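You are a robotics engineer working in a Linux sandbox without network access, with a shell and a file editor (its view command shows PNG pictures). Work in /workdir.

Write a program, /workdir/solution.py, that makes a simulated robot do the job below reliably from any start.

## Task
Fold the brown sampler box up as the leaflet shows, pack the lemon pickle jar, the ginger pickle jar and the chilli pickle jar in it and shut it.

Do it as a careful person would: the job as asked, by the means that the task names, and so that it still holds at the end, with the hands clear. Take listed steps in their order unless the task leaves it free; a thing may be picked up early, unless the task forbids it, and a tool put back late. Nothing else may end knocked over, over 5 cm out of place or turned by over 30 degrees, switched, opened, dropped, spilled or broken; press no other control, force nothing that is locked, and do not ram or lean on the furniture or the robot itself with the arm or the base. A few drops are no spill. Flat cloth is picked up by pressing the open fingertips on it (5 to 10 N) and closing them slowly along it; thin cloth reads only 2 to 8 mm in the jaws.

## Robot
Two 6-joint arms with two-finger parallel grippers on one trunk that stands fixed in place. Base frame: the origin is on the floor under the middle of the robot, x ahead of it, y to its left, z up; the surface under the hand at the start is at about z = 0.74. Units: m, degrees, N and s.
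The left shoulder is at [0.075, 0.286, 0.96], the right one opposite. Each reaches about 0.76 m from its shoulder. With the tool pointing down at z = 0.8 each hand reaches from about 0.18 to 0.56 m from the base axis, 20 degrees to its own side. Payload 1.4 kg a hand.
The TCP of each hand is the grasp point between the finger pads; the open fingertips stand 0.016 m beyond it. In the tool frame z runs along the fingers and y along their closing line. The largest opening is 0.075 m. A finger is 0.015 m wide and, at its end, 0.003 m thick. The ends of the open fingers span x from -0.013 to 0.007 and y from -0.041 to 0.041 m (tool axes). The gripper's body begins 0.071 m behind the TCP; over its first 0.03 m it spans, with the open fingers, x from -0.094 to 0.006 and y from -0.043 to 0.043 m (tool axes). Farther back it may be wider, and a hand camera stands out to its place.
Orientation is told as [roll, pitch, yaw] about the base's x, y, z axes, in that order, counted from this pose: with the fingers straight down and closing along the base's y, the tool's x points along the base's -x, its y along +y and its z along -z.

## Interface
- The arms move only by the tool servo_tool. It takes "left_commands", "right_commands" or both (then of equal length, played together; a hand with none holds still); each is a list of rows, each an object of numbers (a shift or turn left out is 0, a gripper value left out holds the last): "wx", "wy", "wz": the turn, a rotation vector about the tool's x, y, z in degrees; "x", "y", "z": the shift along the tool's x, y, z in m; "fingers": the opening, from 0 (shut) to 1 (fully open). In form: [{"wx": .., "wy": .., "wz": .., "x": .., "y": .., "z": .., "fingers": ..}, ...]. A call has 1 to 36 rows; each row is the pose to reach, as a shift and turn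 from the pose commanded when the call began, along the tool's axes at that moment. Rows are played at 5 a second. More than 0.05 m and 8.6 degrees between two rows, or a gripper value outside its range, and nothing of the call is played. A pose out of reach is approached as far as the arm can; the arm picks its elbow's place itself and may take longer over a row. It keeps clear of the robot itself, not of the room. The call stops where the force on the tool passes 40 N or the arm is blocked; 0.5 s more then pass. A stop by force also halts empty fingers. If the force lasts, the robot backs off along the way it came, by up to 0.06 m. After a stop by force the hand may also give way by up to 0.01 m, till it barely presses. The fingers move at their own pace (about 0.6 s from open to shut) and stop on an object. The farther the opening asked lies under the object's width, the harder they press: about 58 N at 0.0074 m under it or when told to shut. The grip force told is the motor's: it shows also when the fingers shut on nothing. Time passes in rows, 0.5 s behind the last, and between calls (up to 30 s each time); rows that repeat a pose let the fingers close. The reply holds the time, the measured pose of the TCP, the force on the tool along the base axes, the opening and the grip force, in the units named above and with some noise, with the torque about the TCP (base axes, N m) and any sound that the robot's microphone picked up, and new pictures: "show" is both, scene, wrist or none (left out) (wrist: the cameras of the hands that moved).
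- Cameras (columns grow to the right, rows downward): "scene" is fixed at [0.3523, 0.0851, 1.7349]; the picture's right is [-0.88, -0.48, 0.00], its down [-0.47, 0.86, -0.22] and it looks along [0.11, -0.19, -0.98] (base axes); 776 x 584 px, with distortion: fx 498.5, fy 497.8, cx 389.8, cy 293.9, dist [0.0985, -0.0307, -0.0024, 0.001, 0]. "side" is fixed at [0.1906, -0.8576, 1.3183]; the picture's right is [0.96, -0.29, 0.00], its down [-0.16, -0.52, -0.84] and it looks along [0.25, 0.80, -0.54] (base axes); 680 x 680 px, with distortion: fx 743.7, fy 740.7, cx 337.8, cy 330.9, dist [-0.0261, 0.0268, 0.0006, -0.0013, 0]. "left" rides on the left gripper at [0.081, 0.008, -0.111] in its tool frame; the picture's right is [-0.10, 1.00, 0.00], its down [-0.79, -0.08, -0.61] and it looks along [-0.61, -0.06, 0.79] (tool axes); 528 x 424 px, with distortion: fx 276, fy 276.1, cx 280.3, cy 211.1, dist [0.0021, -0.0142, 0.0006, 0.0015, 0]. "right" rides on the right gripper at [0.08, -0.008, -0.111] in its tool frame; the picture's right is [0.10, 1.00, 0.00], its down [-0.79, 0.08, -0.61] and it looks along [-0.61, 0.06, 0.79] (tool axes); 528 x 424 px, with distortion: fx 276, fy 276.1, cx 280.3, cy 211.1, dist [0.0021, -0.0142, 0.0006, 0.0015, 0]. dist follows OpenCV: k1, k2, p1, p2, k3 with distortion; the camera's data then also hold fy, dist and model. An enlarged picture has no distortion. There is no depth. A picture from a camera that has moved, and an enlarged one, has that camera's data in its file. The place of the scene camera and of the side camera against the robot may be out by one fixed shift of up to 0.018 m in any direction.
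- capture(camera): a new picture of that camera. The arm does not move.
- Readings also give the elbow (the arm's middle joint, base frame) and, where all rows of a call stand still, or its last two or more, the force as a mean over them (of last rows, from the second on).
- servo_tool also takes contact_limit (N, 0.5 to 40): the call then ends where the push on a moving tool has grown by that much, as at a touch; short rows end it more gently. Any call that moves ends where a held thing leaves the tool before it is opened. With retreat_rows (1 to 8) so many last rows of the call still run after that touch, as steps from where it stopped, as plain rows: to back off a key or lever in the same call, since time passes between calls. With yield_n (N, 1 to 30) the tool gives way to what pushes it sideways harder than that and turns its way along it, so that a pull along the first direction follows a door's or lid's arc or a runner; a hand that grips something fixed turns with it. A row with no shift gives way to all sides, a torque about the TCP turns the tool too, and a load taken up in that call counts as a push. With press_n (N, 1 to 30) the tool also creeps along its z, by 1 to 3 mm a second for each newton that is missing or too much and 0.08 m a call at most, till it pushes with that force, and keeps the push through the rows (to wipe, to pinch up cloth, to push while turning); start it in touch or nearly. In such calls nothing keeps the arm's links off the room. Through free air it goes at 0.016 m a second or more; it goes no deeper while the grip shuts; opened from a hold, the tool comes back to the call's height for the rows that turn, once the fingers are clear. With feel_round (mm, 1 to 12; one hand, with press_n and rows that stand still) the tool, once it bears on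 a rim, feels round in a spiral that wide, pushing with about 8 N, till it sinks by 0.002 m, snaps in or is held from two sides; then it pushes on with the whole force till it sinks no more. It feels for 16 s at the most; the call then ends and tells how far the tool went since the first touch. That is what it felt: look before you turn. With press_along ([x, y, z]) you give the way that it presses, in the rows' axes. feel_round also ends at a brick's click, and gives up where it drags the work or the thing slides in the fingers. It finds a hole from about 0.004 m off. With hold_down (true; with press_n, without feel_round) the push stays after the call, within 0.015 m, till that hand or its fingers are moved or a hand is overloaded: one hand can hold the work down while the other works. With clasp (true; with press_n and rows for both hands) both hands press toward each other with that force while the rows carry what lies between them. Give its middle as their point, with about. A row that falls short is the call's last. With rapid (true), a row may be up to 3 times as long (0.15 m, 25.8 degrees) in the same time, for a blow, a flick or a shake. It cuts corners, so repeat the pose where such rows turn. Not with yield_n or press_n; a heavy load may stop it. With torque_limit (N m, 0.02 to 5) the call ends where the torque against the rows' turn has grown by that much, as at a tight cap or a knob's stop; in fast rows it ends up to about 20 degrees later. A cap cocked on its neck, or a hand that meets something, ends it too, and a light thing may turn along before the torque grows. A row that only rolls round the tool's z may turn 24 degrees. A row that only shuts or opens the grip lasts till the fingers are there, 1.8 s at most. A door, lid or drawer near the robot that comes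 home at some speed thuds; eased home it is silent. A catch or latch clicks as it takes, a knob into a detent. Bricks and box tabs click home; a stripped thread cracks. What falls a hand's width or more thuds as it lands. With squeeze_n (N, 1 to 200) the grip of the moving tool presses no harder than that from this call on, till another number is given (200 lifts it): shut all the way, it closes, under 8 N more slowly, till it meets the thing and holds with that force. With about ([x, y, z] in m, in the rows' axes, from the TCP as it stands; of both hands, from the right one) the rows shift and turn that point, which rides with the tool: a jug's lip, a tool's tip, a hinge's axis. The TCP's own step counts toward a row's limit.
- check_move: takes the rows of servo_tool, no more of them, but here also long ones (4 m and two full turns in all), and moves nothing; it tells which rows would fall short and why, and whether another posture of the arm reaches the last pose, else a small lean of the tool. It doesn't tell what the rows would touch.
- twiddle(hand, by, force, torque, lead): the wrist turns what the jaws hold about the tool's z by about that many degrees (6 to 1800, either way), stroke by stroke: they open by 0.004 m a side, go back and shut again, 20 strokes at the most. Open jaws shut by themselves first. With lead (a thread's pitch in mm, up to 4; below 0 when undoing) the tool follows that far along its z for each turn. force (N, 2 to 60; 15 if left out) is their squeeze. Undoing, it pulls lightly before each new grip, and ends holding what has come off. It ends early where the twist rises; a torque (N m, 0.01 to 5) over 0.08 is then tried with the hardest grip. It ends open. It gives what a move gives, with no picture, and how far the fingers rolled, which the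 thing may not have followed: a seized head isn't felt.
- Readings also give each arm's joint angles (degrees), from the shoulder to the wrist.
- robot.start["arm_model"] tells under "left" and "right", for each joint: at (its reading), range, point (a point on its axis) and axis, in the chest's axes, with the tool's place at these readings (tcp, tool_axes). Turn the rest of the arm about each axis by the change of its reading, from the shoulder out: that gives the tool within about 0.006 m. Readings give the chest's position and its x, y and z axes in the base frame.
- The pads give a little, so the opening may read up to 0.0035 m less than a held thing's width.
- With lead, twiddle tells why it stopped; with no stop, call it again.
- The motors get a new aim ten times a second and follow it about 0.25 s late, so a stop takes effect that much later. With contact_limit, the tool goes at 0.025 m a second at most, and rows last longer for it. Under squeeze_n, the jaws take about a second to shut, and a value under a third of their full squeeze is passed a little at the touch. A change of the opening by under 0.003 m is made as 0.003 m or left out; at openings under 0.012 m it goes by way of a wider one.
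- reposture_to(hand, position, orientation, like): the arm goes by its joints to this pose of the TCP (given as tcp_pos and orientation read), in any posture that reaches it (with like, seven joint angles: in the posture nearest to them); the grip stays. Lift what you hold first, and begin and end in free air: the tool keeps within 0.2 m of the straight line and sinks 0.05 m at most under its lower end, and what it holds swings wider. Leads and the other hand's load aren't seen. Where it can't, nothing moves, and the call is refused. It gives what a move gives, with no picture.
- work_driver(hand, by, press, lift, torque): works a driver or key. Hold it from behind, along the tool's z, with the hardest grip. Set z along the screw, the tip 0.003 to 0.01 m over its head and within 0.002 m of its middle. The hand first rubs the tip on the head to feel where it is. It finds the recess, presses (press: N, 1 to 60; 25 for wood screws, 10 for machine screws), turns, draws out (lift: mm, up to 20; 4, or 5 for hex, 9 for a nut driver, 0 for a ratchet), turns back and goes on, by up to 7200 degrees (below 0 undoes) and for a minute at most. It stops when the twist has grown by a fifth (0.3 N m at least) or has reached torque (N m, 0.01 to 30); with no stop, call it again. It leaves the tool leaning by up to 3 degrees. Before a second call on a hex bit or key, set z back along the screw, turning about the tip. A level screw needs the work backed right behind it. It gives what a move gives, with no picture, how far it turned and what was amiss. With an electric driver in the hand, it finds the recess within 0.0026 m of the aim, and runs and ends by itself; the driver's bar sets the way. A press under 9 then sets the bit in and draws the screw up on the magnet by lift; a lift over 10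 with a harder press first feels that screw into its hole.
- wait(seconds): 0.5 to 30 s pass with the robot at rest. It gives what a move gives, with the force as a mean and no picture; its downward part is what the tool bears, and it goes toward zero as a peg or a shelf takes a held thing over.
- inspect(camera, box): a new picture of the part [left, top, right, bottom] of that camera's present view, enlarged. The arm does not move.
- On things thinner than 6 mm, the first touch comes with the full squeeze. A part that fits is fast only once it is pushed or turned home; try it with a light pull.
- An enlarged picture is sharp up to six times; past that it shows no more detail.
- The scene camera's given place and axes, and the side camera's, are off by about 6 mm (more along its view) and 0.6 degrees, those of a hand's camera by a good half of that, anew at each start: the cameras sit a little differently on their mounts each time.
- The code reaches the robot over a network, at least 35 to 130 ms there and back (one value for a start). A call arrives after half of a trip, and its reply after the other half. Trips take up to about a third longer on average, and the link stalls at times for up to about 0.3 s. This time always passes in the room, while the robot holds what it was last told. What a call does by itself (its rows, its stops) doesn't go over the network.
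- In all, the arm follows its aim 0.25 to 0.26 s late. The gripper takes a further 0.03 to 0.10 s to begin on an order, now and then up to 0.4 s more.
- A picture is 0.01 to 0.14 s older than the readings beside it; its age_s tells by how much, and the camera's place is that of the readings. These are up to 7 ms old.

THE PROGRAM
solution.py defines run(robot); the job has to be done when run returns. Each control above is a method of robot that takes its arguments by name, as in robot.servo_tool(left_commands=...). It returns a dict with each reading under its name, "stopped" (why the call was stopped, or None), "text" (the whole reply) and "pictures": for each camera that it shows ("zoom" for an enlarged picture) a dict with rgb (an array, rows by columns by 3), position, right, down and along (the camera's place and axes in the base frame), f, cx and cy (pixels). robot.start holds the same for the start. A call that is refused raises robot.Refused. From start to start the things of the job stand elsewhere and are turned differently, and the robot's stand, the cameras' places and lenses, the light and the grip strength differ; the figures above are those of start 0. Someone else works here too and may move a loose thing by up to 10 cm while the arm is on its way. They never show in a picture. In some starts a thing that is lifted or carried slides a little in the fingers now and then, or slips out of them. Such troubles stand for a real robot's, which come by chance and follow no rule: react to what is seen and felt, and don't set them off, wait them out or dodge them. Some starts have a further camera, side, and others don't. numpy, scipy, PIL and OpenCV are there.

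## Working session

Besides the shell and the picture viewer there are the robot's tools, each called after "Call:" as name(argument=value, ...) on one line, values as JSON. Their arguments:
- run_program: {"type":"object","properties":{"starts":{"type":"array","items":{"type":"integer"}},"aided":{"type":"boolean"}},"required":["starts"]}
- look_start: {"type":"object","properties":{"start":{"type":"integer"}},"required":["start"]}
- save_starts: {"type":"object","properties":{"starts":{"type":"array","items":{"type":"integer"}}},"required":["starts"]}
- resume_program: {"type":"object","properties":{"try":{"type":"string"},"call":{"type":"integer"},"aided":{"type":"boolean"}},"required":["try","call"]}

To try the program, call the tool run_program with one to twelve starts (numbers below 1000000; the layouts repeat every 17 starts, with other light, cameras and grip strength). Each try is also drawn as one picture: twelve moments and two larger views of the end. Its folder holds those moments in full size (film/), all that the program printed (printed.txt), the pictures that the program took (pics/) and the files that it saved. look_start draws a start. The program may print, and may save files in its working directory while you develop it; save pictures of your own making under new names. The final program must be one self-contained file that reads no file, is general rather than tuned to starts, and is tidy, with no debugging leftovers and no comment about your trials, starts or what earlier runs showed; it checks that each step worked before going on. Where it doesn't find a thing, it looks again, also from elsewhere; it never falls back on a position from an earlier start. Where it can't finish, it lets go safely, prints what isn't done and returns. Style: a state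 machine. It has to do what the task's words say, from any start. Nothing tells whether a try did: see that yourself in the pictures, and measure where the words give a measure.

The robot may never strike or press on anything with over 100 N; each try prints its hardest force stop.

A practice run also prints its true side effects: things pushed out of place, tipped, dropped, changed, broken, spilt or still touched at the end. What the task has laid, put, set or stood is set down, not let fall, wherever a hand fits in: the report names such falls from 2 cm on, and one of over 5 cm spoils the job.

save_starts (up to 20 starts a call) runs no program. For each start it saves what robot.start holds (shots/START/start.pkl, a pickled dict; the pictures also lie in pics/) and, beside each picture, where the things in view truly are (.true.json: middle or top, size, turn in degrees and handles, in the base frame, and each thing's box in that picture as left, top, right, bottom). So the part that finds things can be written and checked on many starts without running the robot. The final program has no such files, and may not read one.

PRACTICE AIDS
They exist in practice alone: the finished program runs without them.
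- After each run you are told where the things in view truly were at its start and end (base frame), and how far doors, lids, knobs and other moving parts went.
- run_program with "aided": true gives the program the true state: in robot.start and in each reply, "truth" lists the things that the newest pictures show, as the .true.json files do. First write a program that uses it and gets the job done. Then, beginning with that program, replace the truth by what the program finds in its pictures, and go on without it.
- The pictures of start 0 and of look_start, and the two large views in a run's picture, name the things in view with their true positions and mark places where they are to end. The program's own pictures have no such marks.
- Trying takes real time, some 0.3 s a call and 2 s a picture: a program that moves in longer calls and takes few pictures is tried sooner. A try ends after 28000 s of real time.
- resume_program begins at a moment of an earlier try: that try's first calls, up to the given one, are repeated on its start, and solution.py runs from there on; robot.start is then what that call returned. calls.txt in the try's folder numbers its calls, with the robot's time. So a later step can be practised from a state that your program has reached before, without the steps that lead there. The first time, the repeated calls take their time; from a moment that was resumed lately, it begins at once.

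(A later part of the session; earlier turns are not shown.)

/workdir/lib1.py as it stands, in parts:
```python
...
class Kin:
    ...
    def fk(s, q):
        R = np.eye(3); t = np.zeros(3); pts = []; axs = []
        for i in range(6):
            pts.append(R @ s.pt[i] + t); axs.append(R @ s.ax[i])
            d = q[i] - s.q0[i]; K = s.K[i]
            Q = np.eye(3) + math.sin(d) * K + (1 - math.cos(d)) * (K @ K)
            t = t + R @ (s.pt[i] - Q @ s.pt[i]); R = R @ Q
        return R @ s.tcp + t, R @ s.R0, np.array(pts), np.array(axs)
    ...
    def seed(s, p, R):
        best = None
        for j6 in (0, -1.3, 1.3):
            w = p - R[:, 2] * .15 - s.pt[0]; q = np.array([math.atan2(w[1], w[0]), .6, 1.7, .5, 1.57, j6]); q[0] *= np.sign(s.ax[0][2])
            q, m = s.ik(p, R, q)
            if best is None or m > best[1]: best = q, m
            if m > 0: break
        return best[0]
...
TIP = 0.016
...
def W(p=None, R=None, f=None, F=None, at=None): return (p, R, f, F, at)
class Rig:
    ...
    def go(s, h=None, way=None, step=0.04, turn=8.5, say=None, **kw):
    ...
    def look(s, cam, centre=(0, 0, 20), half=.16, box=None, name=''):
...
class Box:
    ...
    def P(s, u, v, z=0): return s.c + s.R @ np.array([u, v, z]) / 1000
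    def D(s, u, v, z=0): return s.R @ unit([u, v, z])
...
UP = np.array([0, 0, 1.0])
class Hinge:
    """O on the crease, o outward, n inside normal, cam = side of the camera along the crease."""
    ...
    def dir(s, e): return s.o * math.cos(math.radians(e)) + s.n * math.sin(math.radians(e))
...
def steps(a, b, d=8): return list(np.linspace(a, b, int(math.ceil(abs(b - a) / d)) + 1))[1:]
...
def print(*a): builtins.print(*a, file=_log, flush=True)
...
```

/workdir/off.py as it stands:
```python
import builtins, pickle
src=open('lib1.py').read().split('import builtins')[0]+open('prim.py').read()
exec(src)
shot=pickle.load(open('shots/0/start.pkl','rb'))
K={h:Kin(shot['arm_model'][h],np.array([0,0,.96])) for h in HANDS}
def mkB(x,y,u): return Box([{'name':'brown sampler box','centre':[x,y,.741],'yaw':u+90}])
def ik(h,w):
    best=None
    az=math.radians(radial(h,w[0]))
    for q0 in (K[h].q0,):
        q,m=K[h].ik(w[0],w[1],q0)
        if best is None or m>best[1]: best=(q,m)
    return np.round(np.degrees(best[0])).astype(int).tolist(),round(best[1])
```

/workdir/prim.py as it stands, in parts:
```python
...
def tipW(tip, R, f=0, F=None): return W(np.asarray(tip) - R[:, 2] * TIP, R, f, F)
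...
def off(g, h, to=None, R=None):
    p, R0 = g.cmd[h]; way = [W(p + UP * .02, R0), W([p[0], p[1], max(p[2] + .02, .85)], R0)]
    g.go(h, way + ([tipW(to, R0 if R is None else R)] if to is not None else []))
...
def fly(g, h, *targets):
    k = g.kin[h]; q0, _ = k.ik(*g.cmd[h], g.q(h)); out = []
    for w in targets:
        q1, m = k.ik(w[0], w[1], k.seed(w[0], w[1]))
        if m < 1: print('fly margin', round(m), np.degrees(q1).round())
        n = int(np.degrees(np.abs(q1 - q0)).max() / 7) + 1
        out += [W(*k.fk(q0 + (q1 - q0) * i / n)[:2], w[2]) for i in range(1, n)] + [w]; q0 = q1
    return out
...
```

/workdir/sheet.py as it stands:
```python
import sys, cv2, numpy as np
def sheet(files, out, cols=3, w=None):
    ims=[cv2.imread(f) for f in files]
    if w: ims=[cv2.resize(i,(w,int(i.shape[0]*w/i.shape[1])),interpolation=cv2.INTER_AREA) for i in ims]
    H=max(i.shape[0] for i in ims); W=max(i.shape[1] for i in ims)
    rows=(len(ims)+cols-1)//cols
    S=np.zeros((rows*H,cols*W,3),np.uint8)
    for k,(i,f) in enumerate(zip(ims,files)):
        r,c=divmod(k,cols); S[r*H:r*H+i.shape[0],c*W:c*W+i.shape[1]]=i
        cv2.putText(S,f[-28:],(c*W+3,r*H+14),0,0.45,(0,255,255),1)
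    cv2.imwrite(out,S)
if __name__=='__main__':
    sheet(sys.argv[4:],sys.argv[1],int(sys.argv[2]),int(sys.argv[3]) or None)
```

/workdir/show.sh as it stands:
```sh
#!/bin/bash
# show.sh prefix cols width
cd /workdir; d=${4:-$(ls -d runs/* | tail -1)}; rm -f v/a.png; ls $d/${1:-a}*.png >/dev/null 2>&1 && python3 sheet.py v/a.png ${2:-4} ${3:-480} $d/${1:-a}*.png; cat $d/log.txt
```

Call:
resume_program(try="065_start0", call=328, aided=true)

```text
start 0: the program ran to its end; ended at 586 s after 16 calls; force stops 1, the hardest at 46 N; side effects: sampler back is still touched; sampler front is still touched; sampler flap is still touched; picture: runs/066_start0/film.png
truly, at the start (base frame, m): brown sampler box middle [0.341, -0.12, 0.741], turned 148.0 degrees; lemon pickle jar middle [0.472, 0.058, 0.76], turned 74.0 degrees; brown sampler box inside top [0.34, -0.122, 0.743], turned 148.0 degrees; ginger pickle jar middle [0.641, -0.131, 0.76], turned -167.0 degrees; chilli pickle jar middle [0.616, 0.123, 0.76], turned -70.0 degrees; brown sampler box back wall middle [0.282, -0.215, 0.741], turned to -0.0 degrees (shut 90.0, open 0.0); brown sampler box left back ear middle [0.372, -0.27, 0.741], turned to 0.0 degrees (shut 90.0, open 0.0); brown sampler box left side middle [0.431, -0.176, 0.741], turned to 0.0 degrees (shut 90.0, open 0.0); brown sampler box lid middle [0.226, -0.305, 0.741], turned to 0.0 degrees (shut 90.0, open 0.0); brown sampler box right back ear middle [0.192, -0.158, 0.741], turned to 0.0 degrees (shut 90.0, open 0.0); brown sampler box left lid wing middle [0.306, -0.358, 0.741], turned to 0.0 degrees (shut 90.0, open 0.0); brown sampler box right front ear middle [0.31, 0.031, 0.741], turned to -0.0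 degrees (shut 90.0, open 0.0); brown sampler box right side middle [0.25, -0.064, 0.741], turned to 0.0 degrees (shut 90.0, open 0.0); brown sampler box front wall middle [0.399, -0.026, 0.741], turned to -0.0 degrees (shut 90.0, open 0.0); brown sampler box left front ear middle [0.49, -0.081, 0.741], turned to -0.0 degrees (shut 90.0, open 0.0); brown sampler box right lid wing middle [0.143, -0.257, 0.741], turned to 0.0 degrees (shut 90.0, open 0.0)
truly, at the end (base frame, m): brown sampler box middle [0.406, -0.007, 0.801], turned 169.0 degrees; lemon pickle jar middle [0.417, 0.047, 0.778], turned 92.0 degrees; brown sampler box inside top [0.406, -0.007, 0.803], turned 169.0 degrees; ginger pickle jar middle [0.473, 0.036, 0.778], turned -145.0 degrees; chilli pickle jar middle [0.365, 0.057, 0.778], turned -100.0 degrees; brown sampler box wall top middle [0.424, 0.086, 0.779], turned to 78.3 degrees (shut 90.0, open 0.0); brown sampler box front wall middle [0.421, 0.071, 0.759], turned to 89.6 degrees (shut 90.0, open 0.0); brown sampler box inner wall middle [0.42, 0.067, 0.764], turned to 101.0 degrees (shut 90.0, open 0.0); brown sampler box back wall middle [0.397, -0.053, 0.881], turned to 84.0 degrees (shut 90.0, open 0.0); brown sampler box right front ear middle [0.369, 0.078, 0.761], turned to 89.6 degrees (shut 90.0, open 0.0); brown sampler box left front ear middle [0.472, 0.059, 0.761], turned to 89.6 degrees (shut 90.0, open 0.0); brown sampler box left back ear middle [0.452, -0.057, 0.875], turned to 96.3 degrees (shut 90.0, open 0.0); brown sampler box right back ear middle [0.345, -0.038, 0.875], turned to 94.3 degrees (shut 90.0, open 0.0); brown sampler box right side middle [0.329, 0.025, 0.819], turned to 90.8 degrees (shut 90.0, open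 0.0); brown sampler box left side middle [0.49, -0.006, 0.819], turned to 88.7 degrees (shut 90.0, open 0.0); brown sampler box lid flap middle [0.43, 0.119, 0.904], turned to 99.9 degrees (shut 90.0, open 0.0)
truly, parts that move: brown sampler box back wall turns from 90 (shut) to 0 (open) degrees: -0 at the start, -0 to 91.4 on the way, 84 at the end; brown sampler box left back ear turns from 90 (shut) to 0 (open) degrees: 0 at the start, 0 to 115.1 on the way, 96.3 at the end; brown sampler box left side turns from 90 (shut) to 0 (open) degrees: 0 at the start, 0 to 88.8 on the way, 88.7 at the end; brown sampler box lid turns from 90 (shut) to 0 (open) degrees: 0 at the start, 0 to 52.3 on the way, 40.4 at the end; brown sampler box right back ear turns from 90 (shut) to 0 (open) degrees: 0 at the start, 0 to 115.1 on the way, 94.3 at the end; brown sampler box left lid wing turns from 90 (shut) to 0 (open) degrees: 0 at the start, 0 to 92.5 on the way, 92.5 at the end; brown sampler box right front ear turns from 90 (shut) to 0 (open) degrees: -0 at the start, -0 to 90.8 on the way, 89.6 at the end; brown sampler box right side turns from 90 (shut) to 0 (open) degrees: 0 at the start, 0 to 91 on the way, 90.8 at the end
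```

```bash
cd /workdir; ./show.sh a 3 460; tail -1 $(ls -d runs/* | tail -1)/calls.txt
```

```text
resumed 0.0004 /workdir/runs/065_start0/rec.pkl
  >> 0  Lbe=94 Lfe=90 Lside=89 Lwing=92 Rbe=91 Rfe=90 Rside=91 flap=68 front=90 inner=99 top=80 box 403 -42 741 80 0
low     t576.3 r tip(-116 -0 24) z(0.81 0.00 -0.58) F(-2 -2 -4) T(-0.1 -0.0 -0.0) w0.0 g44
  >> 1  Rwing=87 back=40 lid=47
-104    t577.9 l tip(85 0 42) z(-0.65 -0.01 -0.76) F(3 -6 -1) T(-0.0 -0.1 -0.0) w0.0 g41
-104    t577.9 r tip(-104 -0 31) z(0.81 -0.00 -0.58) F(-3 -1 -3) T(-0.0 0.0 0.0) w0.0 g44
  >> 2  back=63 lid=52
-88     t579.7 l tip(85 1 43) z(-0.65 -0.01 -0.76) F(5 -4 -2) T(-0.0 -0.1 -0.0) w0.0 g41
-88     t579.7 r tip(-86 -0 32) z(0.81 0.00 -0.58) F(-6 0 2) T(-0.0 0.0 0.0) w0.0 g44
  >> 3  back=90 lid=40 box 403 -44 741 81 0
up      t581.4 r tip(-87 1 39) z(0.81 -0.02 -0.59) F(-4 -1 -3) T(0.0 0.0 0.1) w0.0 g44
  >> 4   box 403 -45 744 81 2
open    t583.4 r tip(-64 2 78) z(0.83 -0.01 -0.55) F(-16 -1 5) T(0.1 -0.4 -0.0) w74.6 g0
  >> 5  Lbe=100 Lfe=91 Rbe=100 Rfe=91 front=91 inner=101 top=78 box 407 -27 782 80 28
48      t584.7 r tip(-60 4 99) z(0.80 0.05 -0.60) F(-29 -2 22) T(-0.1 -1.4 -0.2) w74.9 g0
  >> 6  Lbe=115 Rbe=115 flap=85 box 408 -18 795 80 39
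   ! stopped in row 2 (right hand): the force on the tool passed its limit at 46 N
58      t586.0 r tip(-56 8 117) z(0.81 0.08 -0.59) F(-5 2 5) T(-0.0 -0.2 0.0) w74.9 g0
MOVE FELL SHORT
344 586.0 s servo_tool
```

View /workdir/v/a.png

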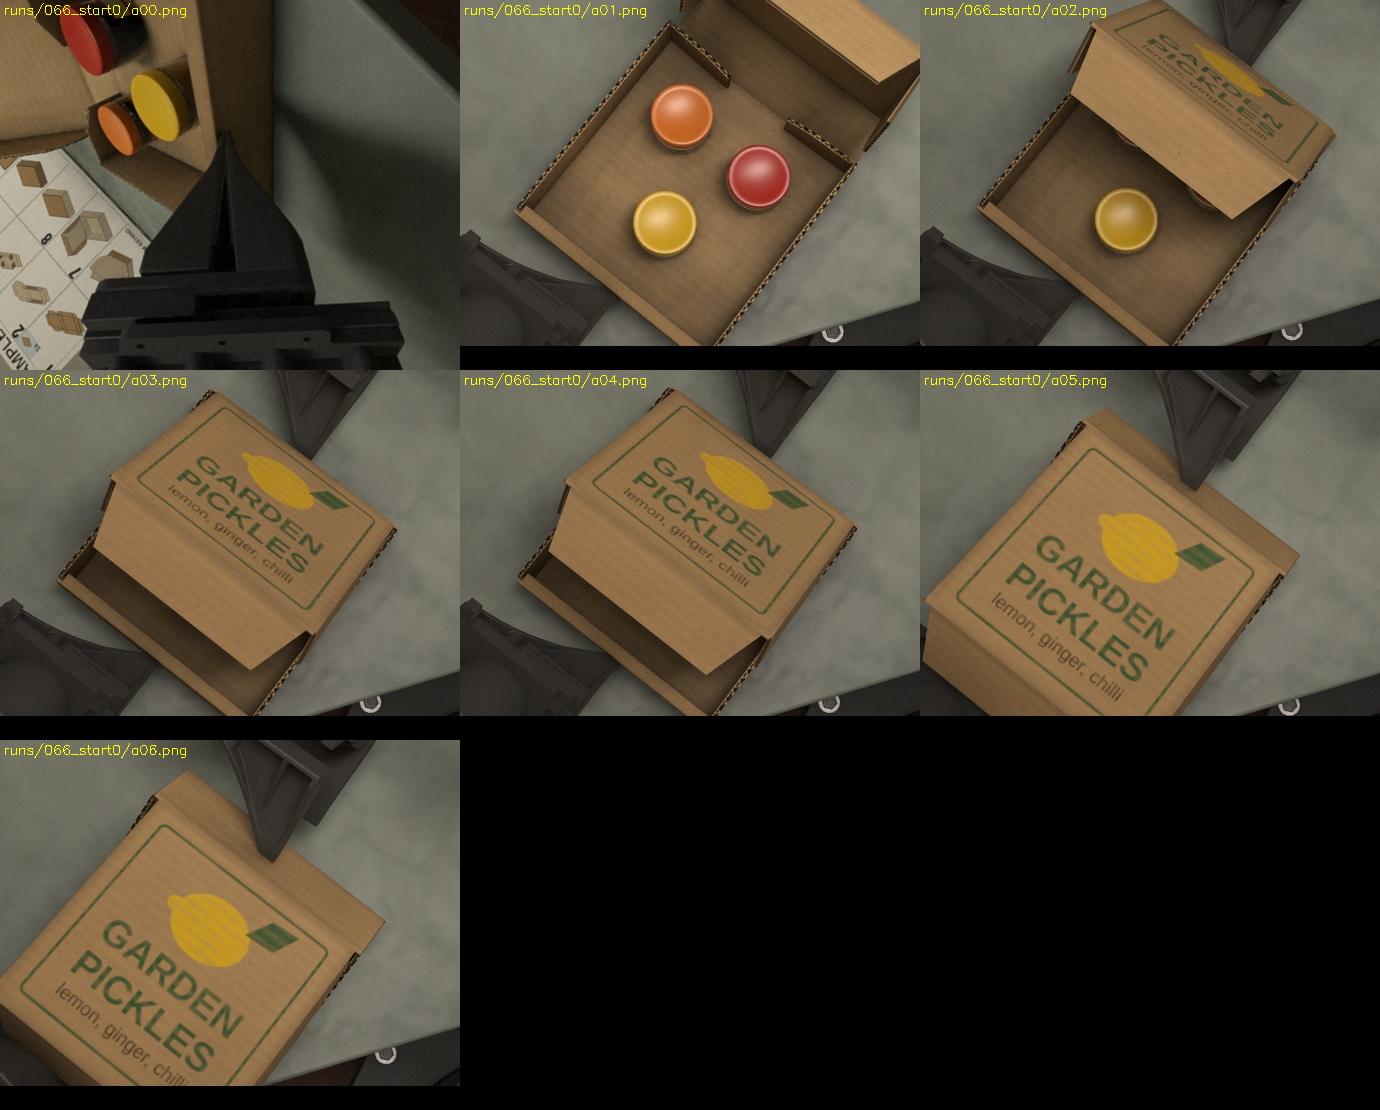

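```bash
cd /workdir
python3 - <<'E'
exec(open('/workdir/off.py').read())
for (x,y,u) in ((.403,-.042,80),(.42,-.02,62),(.40,0,70),(.38,-.02,90),(.44,0,50)):
    B=mkB(x,y,u); F=Hinge(B.P(-86.5,0,1.5),B.D(-1,0),UP,B.D(0,1)); print(x,y,u)
    for e,uu,z in ((10,-170,9),(15,-170,9),(15,-120,9),(20,-120,9),(15,-88,33),(45,-88,33),(75,-88,33)):
        R=F.R(e); p=B.P(uu,0,z)+F.dir(e+90)*.0375-R[:,2]*TIP; k=K['right']; q,m=k.ik(p,R,k.seed(p,R)); pts=k.fk(q)[2]
        print('  ',e,uu,np.degrees(q).round(),round(m),(pts[3:,2]*1000-740).round(),pts[4].round(2))
E
```

```text
0.403 -0.042 80
   10 -170 [-15.  58. 106.  43.  11. -27.] 9 [144.  60.  72.] [ 0.42 -0.4   0.8 ]
   15 -170 [-14.  52. 111.  31.  15. -15.] 13 [164.  83.  83.] [ 0.43 -0.39  0.82]
   15 -120 [ -5.  48. 122.  -7.  16.  17.] 14 [163. 104.  83.] [ 0.43 -0.34  0.84]
   20 -120 [ -4.  46. 122.  -4.  21.  17.] 19 [178. 117.  95.] [ 0.44 -0.33  0.86]
   15 -88 [ -0.  44. 127. -23.  18.  34.] 16 [179. 138. 107.] [ 0.44 -0.3   0.88]
   45 -88 [ 10.  33. 118.  10.  48.  27.] 46 [258. 201. 164.] [ 0.45 -0.23  0.94]
   75 -88 [ 23.  37. 100.  35.  77.  33.] 53 [292. 224. 185.] [ 0.47 -0.13  0.96]
0.42 -0.02 62
   10 -170 [-10.  58. 151. -89.  20.  61.] -1 [115. 112.  72.] [ 0.32 -0.35  0.85]
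   15 -170 [ -9.  50. 152. -73.  24.  53.] 15 [139. 123.  83.] [ 0.33 -0.34  0.86]
   15 -120 [  1.  53. 148. -82.  33.  65.] 6 [128. 127.  83.] [ 0.34 -0.29  0.87]
   20 -120 [  3.  47. 148. -69.  36.  60.] 19 [150. 139.  95.] [ 0.35 -0.29  0.88]
   15 -88 [  7.  47. 146. -78.  38.  70.] 10 [148. 152. 107.] [ 0.36 -0.26  0.89]
   45 -88 [ 16.  26. 133. -14.  60.  54.] 42 [249. 211. 164.] [ 0.4  -0.2   0.95]
   75 -88 [ 26.  35. 104.  29.  81.  55.] 59 [291. 227. 185.] [ 0.45 -0.11  0.97]
0.4 0 70
   10 -170 [ -8.  53. 145. -68.  16.  51.] 14 [126. 108.  72.] [ 0.35 -0.34  0.85]
   15 -170 [ -7.  47. 145. -53.  20.  42.] 18 [149. 118.  83.] [ 0.36 -0.33  0.86]
   15 -120 [  3.  51. 143. -70.  27.  59.] 18 [134. 125.  83.] [ 0.37 -0.28  0.87]
   20 -120 [  5.  45. 143. -57.  31.  53.] 29 [155. 136.  95.] [ 0.37 -0.27  0.88]
   15 -88 [  9.  46. 142. -69.  32.  65.] 19 [152. 151. 107.] [ 0.37 -0.25  0.89]
   45 -88 [ 19.  28. 129.  -9.  56.  48.] 46 [251. 209. 164.] [ 0.41 -0.18  0.95]
   75 -88 [ 29.  36. 102.  30.  80.  50.] 58 [291. 227. 185.] [ 0.44 -0.09  0.97]
0.38 -0.02 90
   10 -170 [-10.  66.  88.  69.  14. -45.] 12 [131.  50.  72.] [ 0.45 -0.37  0.79]
   15 -170 [ -9.  60.  96.  55.  17. -31.] 15 [157.  73.  83.] [ 0.46 -0.36  0.81]
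   15 -120 [ -1.  53. 108.  23.  15.  -4.] 13 [166.  90.  83.] [ 0.46 -0.31  0.83]
   20 -120 [  0.  50. 110.  20.  20.   1.] 18 [181. 107.  95.] [ 0.46 -0.3   0.85]
   15 -88 [  4.  47. 115.   4.  16.  15.] 14 [188. 126. 107.] [ 0.46 -0.27  0.87]
   45 -88 [ 14.  36. 111.  19.  47.  19.] 45 [260. 198. 164.] [ 0.46 -0.2   0.94]
   75 -88 [26. 38. 97. 37. 77. 27.] 51 [292. 223. 185.] [ 0.46 -0.1   0.96]
0.44 0 50
   10 -170 [   3.   73.  158. -126.   44.   79.] -38 [ 96. 116.  72.] [ 0.26 -0.29  0.86]
   15 -170 [   4.   64.  160. -113.   46.   75.] -25 [119. 129.  83.] [ 0.27 -0.28  0.87]
   15 -120 [  13.   59.  153. -104.   54.   79.] -16 [116. 130.  83.] [ 0.3  -0.24  0.87]
   20 -120 [ 14.  52. 154. -92.  56.  76.] -4 [137. 143.  95.] [ 0.31 -0.24  0.88]
   15 -88 [ 17.  50. 151. -93.  58.  80.] -5 [139. 154. 107.] [ 0.32 -0.22  0.89]
   45 -88 [ 23.  26. 136. -24.  72.  70.] 39 [244. 215. 164.] [ 0.38 -0.16  0.95]
   75 -88 [ 29.  36. 102.  28.  85.  70.] 48 [291. 228. 185.] [ 0.44 -0.09  0.97]
```

```bash
cd /workdir; cat > e26.py <<'E'
def main(robot):
    g=Rig(robot,0); B=g.B; h='right'
    tv=lambda n='': g.look('scene',(0,0,50),half=.12,name=n)
    H=Hinge(B.P(86.5,0,1.5),B.D(1,0),UP,B.D(0,1))
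    def Lt(u,z,e=50,F=None,v=0): return tipW(B.P(u,v,z),H.R(e),0,F)
    V=0; F=Hinge(B.P(-86.5,V,1.5),B.D(-1,0),UP,B.D(0,1))
    def lo(tip,e,w,Fo=None):
        R=F.R(e); return W(tip+F.dir(e+90)*w/2000-R[:,2]*TIP,R,w/1000,Fo,tip)
    def T(u,z,e=16,w=75,M=0): return lo(B.P(u,V,z),e,w,B.D(1,0,-.3)*M if M else None)
    g.go('left',[Lt(87,44)])
    g.go(h,fly(g,h,T(-290,180,80),T(-290,60,45))+[T(-250,25,30),T(-200,14,20),T(-160,11),T(-122,11),T(-119,19),T(-116,27)],say='low'); tv(); g.look('side',(-100,0,60))
    for U in ([(-112,31,2),(-108,33,3),(-104,34,4)],[(-100,34,5),(-96,34,6),(-92,34,7),(-88,34,7),(-88,34,7)]):
        g.go(left=[Lt(87,44,F=-B.D(1,0)*m) for u,z,m in U],right=[T(u,z,M=m) for u,z,m in U],say=str(U[-1][0])); tv()
    for e0,e in ((16,45),(45,57)):
        g.go(h,[T(-88,34,x,75,6) for x in steps(e0,e,5)],say=str(e)); tv()
    g.look('left')
E
cat lib1.py prim.py e26.py > solution.py
```

```text
(no output)
```

Call:
resume_program(try="065_start0", call=328, aided=true)

```text
start 0: the program ran to its end; ended at 576 s after 3 calls; force stops 1, the hardest at 53 N; side effects: sampler front is still touched; sampler lid is still touched; sampler flap is still touched; picture: runs/067_start0/film.png
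truly, at the start (base frame, m): brown sampler box middle [0.341, -0.12, 0.741], turned 148.0 degrees; lemon pickle jar middle [0.472, 0.058, 0.76], turned 74.0 degrees; brown sampler box inside top [0.34, -0.122, 0.743], turned 148.0 degrees; ginger pickle jar middle [0.641, -0.131, 0.76], turned -167.0 degrees; chilli pickle jar middle [0.616, 0.123, 0.76], turned -70.0 degrees; brown sampler box back wall middle [0.282, -0.215, 0.741], turned to -0.0 degrees (shut 90.0, open 0.0); brown sampler box left back ear middle [0.372, -0.27, 0.741], turned to 0.0 degrees (shut 90.0, open 0.0); brown sampler box left side middle [0.431, -0.176, 0.741], turned to 0.0 degrees (shut 90.0, open 0.0); brown sampler box lid middle [0.226, -0.305, 0.741], turned to 0.0 degrees (shut 90.0, open 0.0); brown sampler box right back ear middle [0.192, -0.158, 0.741], turned to 0.0 degrees (shut 90.0, open 0.0); brown sampler box left lid wing middle [0.306, -0.358, 0.741], turned to 0.0 degrees (shut 90.0, open 0.0); brown sampler box right front ear middle [0.31, 0.031, 0.741], turned to -0.0 degrees (shut 90.0, open 0.0); brown sampler box right side middle [0.25, -0.064, 0.741], turned to 0.0 degrees (shut 90.0, open 0.0); brown sampler box front wall middle [0.399, -0.026, 0.741], turned to -0.0 degrees (shut 90.0, open 0.0); brown sampler box left front ear middle [0.49, -0.081, 0.741], turned to -0.0 degrees (shut 90.0, open 0.0); brown sampler box right lid wing middle [0.143, -0.257, 0.741], turned to 0.0 degrees (shut 90.0, open 0.0)
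truly, at the end (base frame, m): brown sampler box middle [0.414, 0.027, 0.741], turned 171.0 degrees; lemon pickle jar middle [0.418, 0.052, 0.763], turned 94.0 degrees; brown sampler box inside top [0.413, 0.026, 0.743], turned 171.0 degrees; ginger pickle jar middle [0.444, -0.018, 0.763], turned 169.0 degrees; chilli pickle jar middle [0.376, -0.006, 0.763], turned -61.0 degrees; brown sampler box front wall middle [0.426, 0.113, 0.766], turned to 89.5 degrees (shut 90.0, open 0.0); brown sampler box inner wall middle [0.425, 0.106, 0.768], turned to 99.5 degrees (shut 90.0, open 0.0); brown sampler box wall top middle [0.426, 0.11, 0.791], turned to 79.5 degrees (shut 90.0, open 0.0); brown sampler box lid middle [0.383, -0.175, 0.785], turned to 32.1 degrees (shut 90.0, open 0.0); brown sampler box left front ear middle [0.478, 0.102, 0.767], turned to 89.6 degrees (shut 90.0, open 0.0); brown sampler box right front ear middle [0.375, 0.118, 0.766], turned to 89.6 degrees (shut 90.0, open 0.0); brown sampler box lid flap middle [0.373, -0.24, 0.848], turned to 66.5 degrees (shut 90.0, open 0.0); brown sampler box left lid wing middle [0.459, -0.179, 0.803], turned to 92.5 degrees (shut 90.0, open 0.0); brown sampler box right lid wing middle [0.307, -0.156, 0.803], turned to 86.7 degrees (shut 90.0, open 0.0); brown sampler box left side middle [0.495, 0.015, 0.766], turned to 88.8 degrees (shut 90.0, open 0.0); brown sampler box back wall middle [0.397, -0.083, 0.741], turned to -0.0 degrees (shut 90.0, open 0.0)
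truly, parts that move: brown sampler box back wall turns from 90 (shut) to 0 (open) degrees: -0 at the start, -0 to -0 on the way, -0 at the end; brown sampler box left back ear turns from 90 (shut) to 0 (open) degrees: 0 at the start, 0 to 93.6 on the way, 93.6 at the end; brown sampler box left side turns from 90 (shut) to 0 (open) degrees: 0 at the start, 0 to 88.8 on the way, 88.8 at the end; brown sampler box lid turns from 90 (shut) to 0 (open) degrees: 0 at the start, 0 to 32.1 on the way, 32.1 at the end; brown sampler box right back ear turns from 90 (shut) to 0 (open) degrees: 0 at the start, 0 to 91.3 on the way, 91.3 at the end; brown sampler box left lid wing turns from 90 (shut) to 0 (open) degrees: 0 at the start, 0 to 92.5 on the way, 92.5 at the end; brown sampler box right front ear turns from 90 (shut) to 0 (open) degrees: -0 at the start, -0 to 89.6 on the way, 89.6 at the end; brown sampler box right side turns from 90 (shut) to 0 (open) degrees: 0 at the start, 0 to 91 on the way, 91 at the end
```

```bash
cd /workdir; ./show.sh a 4 420; tail -1 $(ls -d runs/* | tail -1)/calls.txt
```

```text
resumed 0.0004 /workdir/runs/065_start0/rec.pkl
   ! stopped in row 16 (right hand): the force on the tool passed its limit at 53 N
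low     t575.6 r tip(-124 -6 76) z(0.99 -0.02 -0.17) F(-1 4 4) T(-0.1 0.1 -0.0) w74.9 g0
MOVE FELL SHORT
331 575.6 s servo_tool
```

View /workdir/v/a.png

```text
The path /workdir/v/a.png does not exist. Please provide a valid path.
```

```bash
cd /workdir; sed -i 's/T(-290,180,80),T(-290,60,45))+\[T(-250,25,30),T(-200,14,20)/T(-345,200,75),T(-335,60,45))+[T(-280,20,35),T(-220,12,24),T(-190,11,18)/' e26.py; cat lib1.py prim.py e26.py > solution.py
```

```text
(no output)
```

Call:
resume_program(try="065_start0", call=328, aided=true)

```text
start 0: the program ran to its end; ended at 583 s after 12 calls; force stops 1, the hardest at 47 N; side effects: sampler front is still touched; sampler lid is still touched; picture: runs/068_start0/film.png
truly, at the start (base frame, m): brown sampler box middle [0.341, -0.12, 0.741], turned 148.0 degrees; lemon pickle jar middle [0.472, 0.058, 0.76], turned 74.0 degrees; brown sampler box inside top [0.34, -0.122, 0.743], turned 148.0 degrees; ginger pickle jar middle [0.641, -0.131, 0.76], turned -167.0 degrees; chilli pickle jar middle [0.616, 0.123, 0.76], turned -70.0 degrees; brown sampler box back wall middle [0.282, -0.215, 0.741], turned to -0.0 degrees (shut 90.0, open 0.0); brown sampler box left back ear middle [0.372, -0.27, 0.741], turned to 0.0 degrees (shut 90.0, open 0.0); brown sampler box left side middle [0.431, -0.176, 0.741], turned to 0.0 degrees (shut 90.0, open 0.0); brown sampler box lid middle [0.226, -0.305, 0.741], turned to 0.0 degrees (shut 90.0, open 0.0); brown sampler box right back ear middle [0.192, -0.158, 0.741], turned to 0.0 degrees (shut 90.0, open 0.0); brown sampler box left lid wing middle [0.306, -0.358, 0.741], turned to 0.0 degrees (shut 90.0, open 0.0); brown sampler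 box right front ear middle [0.31, 0.031, 0.741], turned to -0.0 degrees (shut 90.0, open 0.0); brown sampler box right side middle [0.25, -0.064, 0.741], turned to 0.0 degrees (shut 90.0, open 0.0); brown sampler box front wall middle [0.399, -0.026, 0.741], turned to -0.0 degrees (shut 90.0, open 0.0); brown sampler box left front ear middle [0.49, -0.081, 0.741], turned to -0.0 degrees (shut 90.0, open 0.0); brown sampler box right lid wing middle [0.143, -0.257, 0.741], turned to 0.0 degrees (shut 90.0, open 0.0)
truly, at the end (base frame, m): brown sampler box middle [0.401, -0.027, 0.741], turned 171.0 degrees; lemon pickle jar middle [0.404, 0.0, 0.763], turned 93.0 degrees; ginger pickle jar middle [0.43, -0.071, 0.763], turned 168.0 degrees; chilli pickle jar middle [0.362, -0.059, 0.763], turned -62.0 degrees; brown sampler box wall top middle [0.414, 0.055, 0.791], turned to 79.6 degrees (shut 90.0, open 0.0); brown sampler box front wall middle [0.415, 0.058, 0.766], turned to 89.9 degrees (shut 90.0, open 0.0); brown sampler box inner wall middle [0.414, 0.051, 0.767], turned to 99.4 degrees (shut 90.0, open 0.0); brown sampler box back wall middle [0.387, -0.113, 0.766], turned to 90.5 degrees (shut 90.0, open 0.0); brown sampler box left front ear middle [0.466, 0.046, 0.767], turned to 89.8 degrees (shut 90.0, open 0.0); brown sampler box right front ear middle [0.363, 0.063, 0.766], turned to 89.6 degrees (shut 90.0, open 0.0); brown sampler box lid middle [0.396, -0.059, 0.852], turned to 41.0 degrees (shut 90.0, open 0.0); brown sampler box left back ear middle [0.442, -0.116, 0.767], turned to 95.5 degrees (shut 90.0, open 0.0); brown sampler box right back ear middle [0.334, -0.099, 0.766], turned to 93.4 degrees (shut 90.0, open 0.0); brown sampler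 box left lid wing middle [0.473, -0.055, 0.841], turned to 92.5 degrees (shut 90.0, open 0.0); brown sampler box right lid wing middle [0.319, -0.03, 0.842], turned to 80.8 degrees (shut 90.0, open 0.0); brown sampler box lid flap middle [0.407, 0.013, 0.906], turned to 67.1 degrees (shut 90.0, open 0.0)
truly, parts that move: brown sampler box back wall turns from 90 (shut) to 0 (open) degrees: -0 at the start, -0 to 91 on the way, 90.5 at the end; brown sampler box left back ear turns from 90 (shut) to 0 (open) degrees: 0 at the start, 0 to 102.9 on the way, 95.5 at the end; brown sampler box left side turns from 90 (shut) to 0 (open) degrees: 0 at the start, 0 to 88.8 on the way, 88.8 at the end; brown sampler box lid turns from 90 (shut) to 0 (open) degrees: 0 at the start, 0 to 74 on the way, 41 at the end; brown sampler box right back ear turns from 90 (shut) to 0 (open) degrees: 0 at the start, 0 to 103.3 on the way, 93.4 at the end; brown sampler box left lid wing turns from 90 (shut) to 0 (open) degrees: 0 at the start, 0 to 92.5 on the way, 92.5 at the end; brown sampler box right front ear turns from 90 (shut) to 0 (open) degrees: -0 at the start, -0 to 90.8 on the way, 89.6 at the end; brown sampler box right side turns from 90 (shut) to 0 (open) degrees: 0 at the start, 0 to 91 on the way, 91 at the end
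```

```bash
cd /workdir; ./show.sh a 4 420; tail -1 $(ls -d runs/* | tail -1)/calls.txt
```

```text
resumed 0.0004 /workdir/runs/065_start0/rec.pkl
low     t575.9 r tip(-105 0 63) z(0.96 0.00 -0.27) F(-1 -3 -2) T(0.0 0.0 0.0) w74.9 g0
  >> 0  Lbe=94 Lfe=90 Lwing=92 Rbe=91 Rfe=90 Rwing=86 back=40 front=90 inner=99 lid=74 top=80 box 402 -40 741 81 0
  >> 1  
-104    t577.6 l tip(83 -2 44) z(-0.65 0.01 -0.76) F(3 3 0) T(-0.0 -0.1 -0.0) w0.0 g41
-104    t577.6 r tip(-95 1 67) z(0.96 -0.02 -0.29) F(-3 -2 -3) T(-0.0 0.0 0.0) w74.9 g1
  >> 2  back=60 lid=60 box 402 -43 741 81 0
-88     t579.4 l tip(85 -2 44) z(-0.65 0.00 -0.76) F(6 -4 -0) T(0.0 -0.0 0.0) w0.0 g41
-88     t579.4 r tip(-75 1 71) z(0.96 -0.02 -0.28) F(-8 -0 2) T(0.0 0.3 0.1) w74.9 g0
  >> 3  Rwing=84 back=91 lid=40
45      t581.5 r tip(-59 1 70) z(0.74 0.00 -0.67) F(-23 2 10) T(-0.1 -0.8 -0.0) w74.2 g0
  >> 4  Lbe=103 Rbe=103 Rfe=91 Rwing=83 box 402 -35 741 81 0
   ! stopped in row 3 (right hand): the force on the tool passed its limit at 47 N
57      t583.0 r tip(-66 3 74) z(0.65 0.03 -0.76) F(-5 3 6) T(0.0 -0.1 0.1) w74.9 g0
MOVE FELL SHORT
340 583.0 s servo_tool
```

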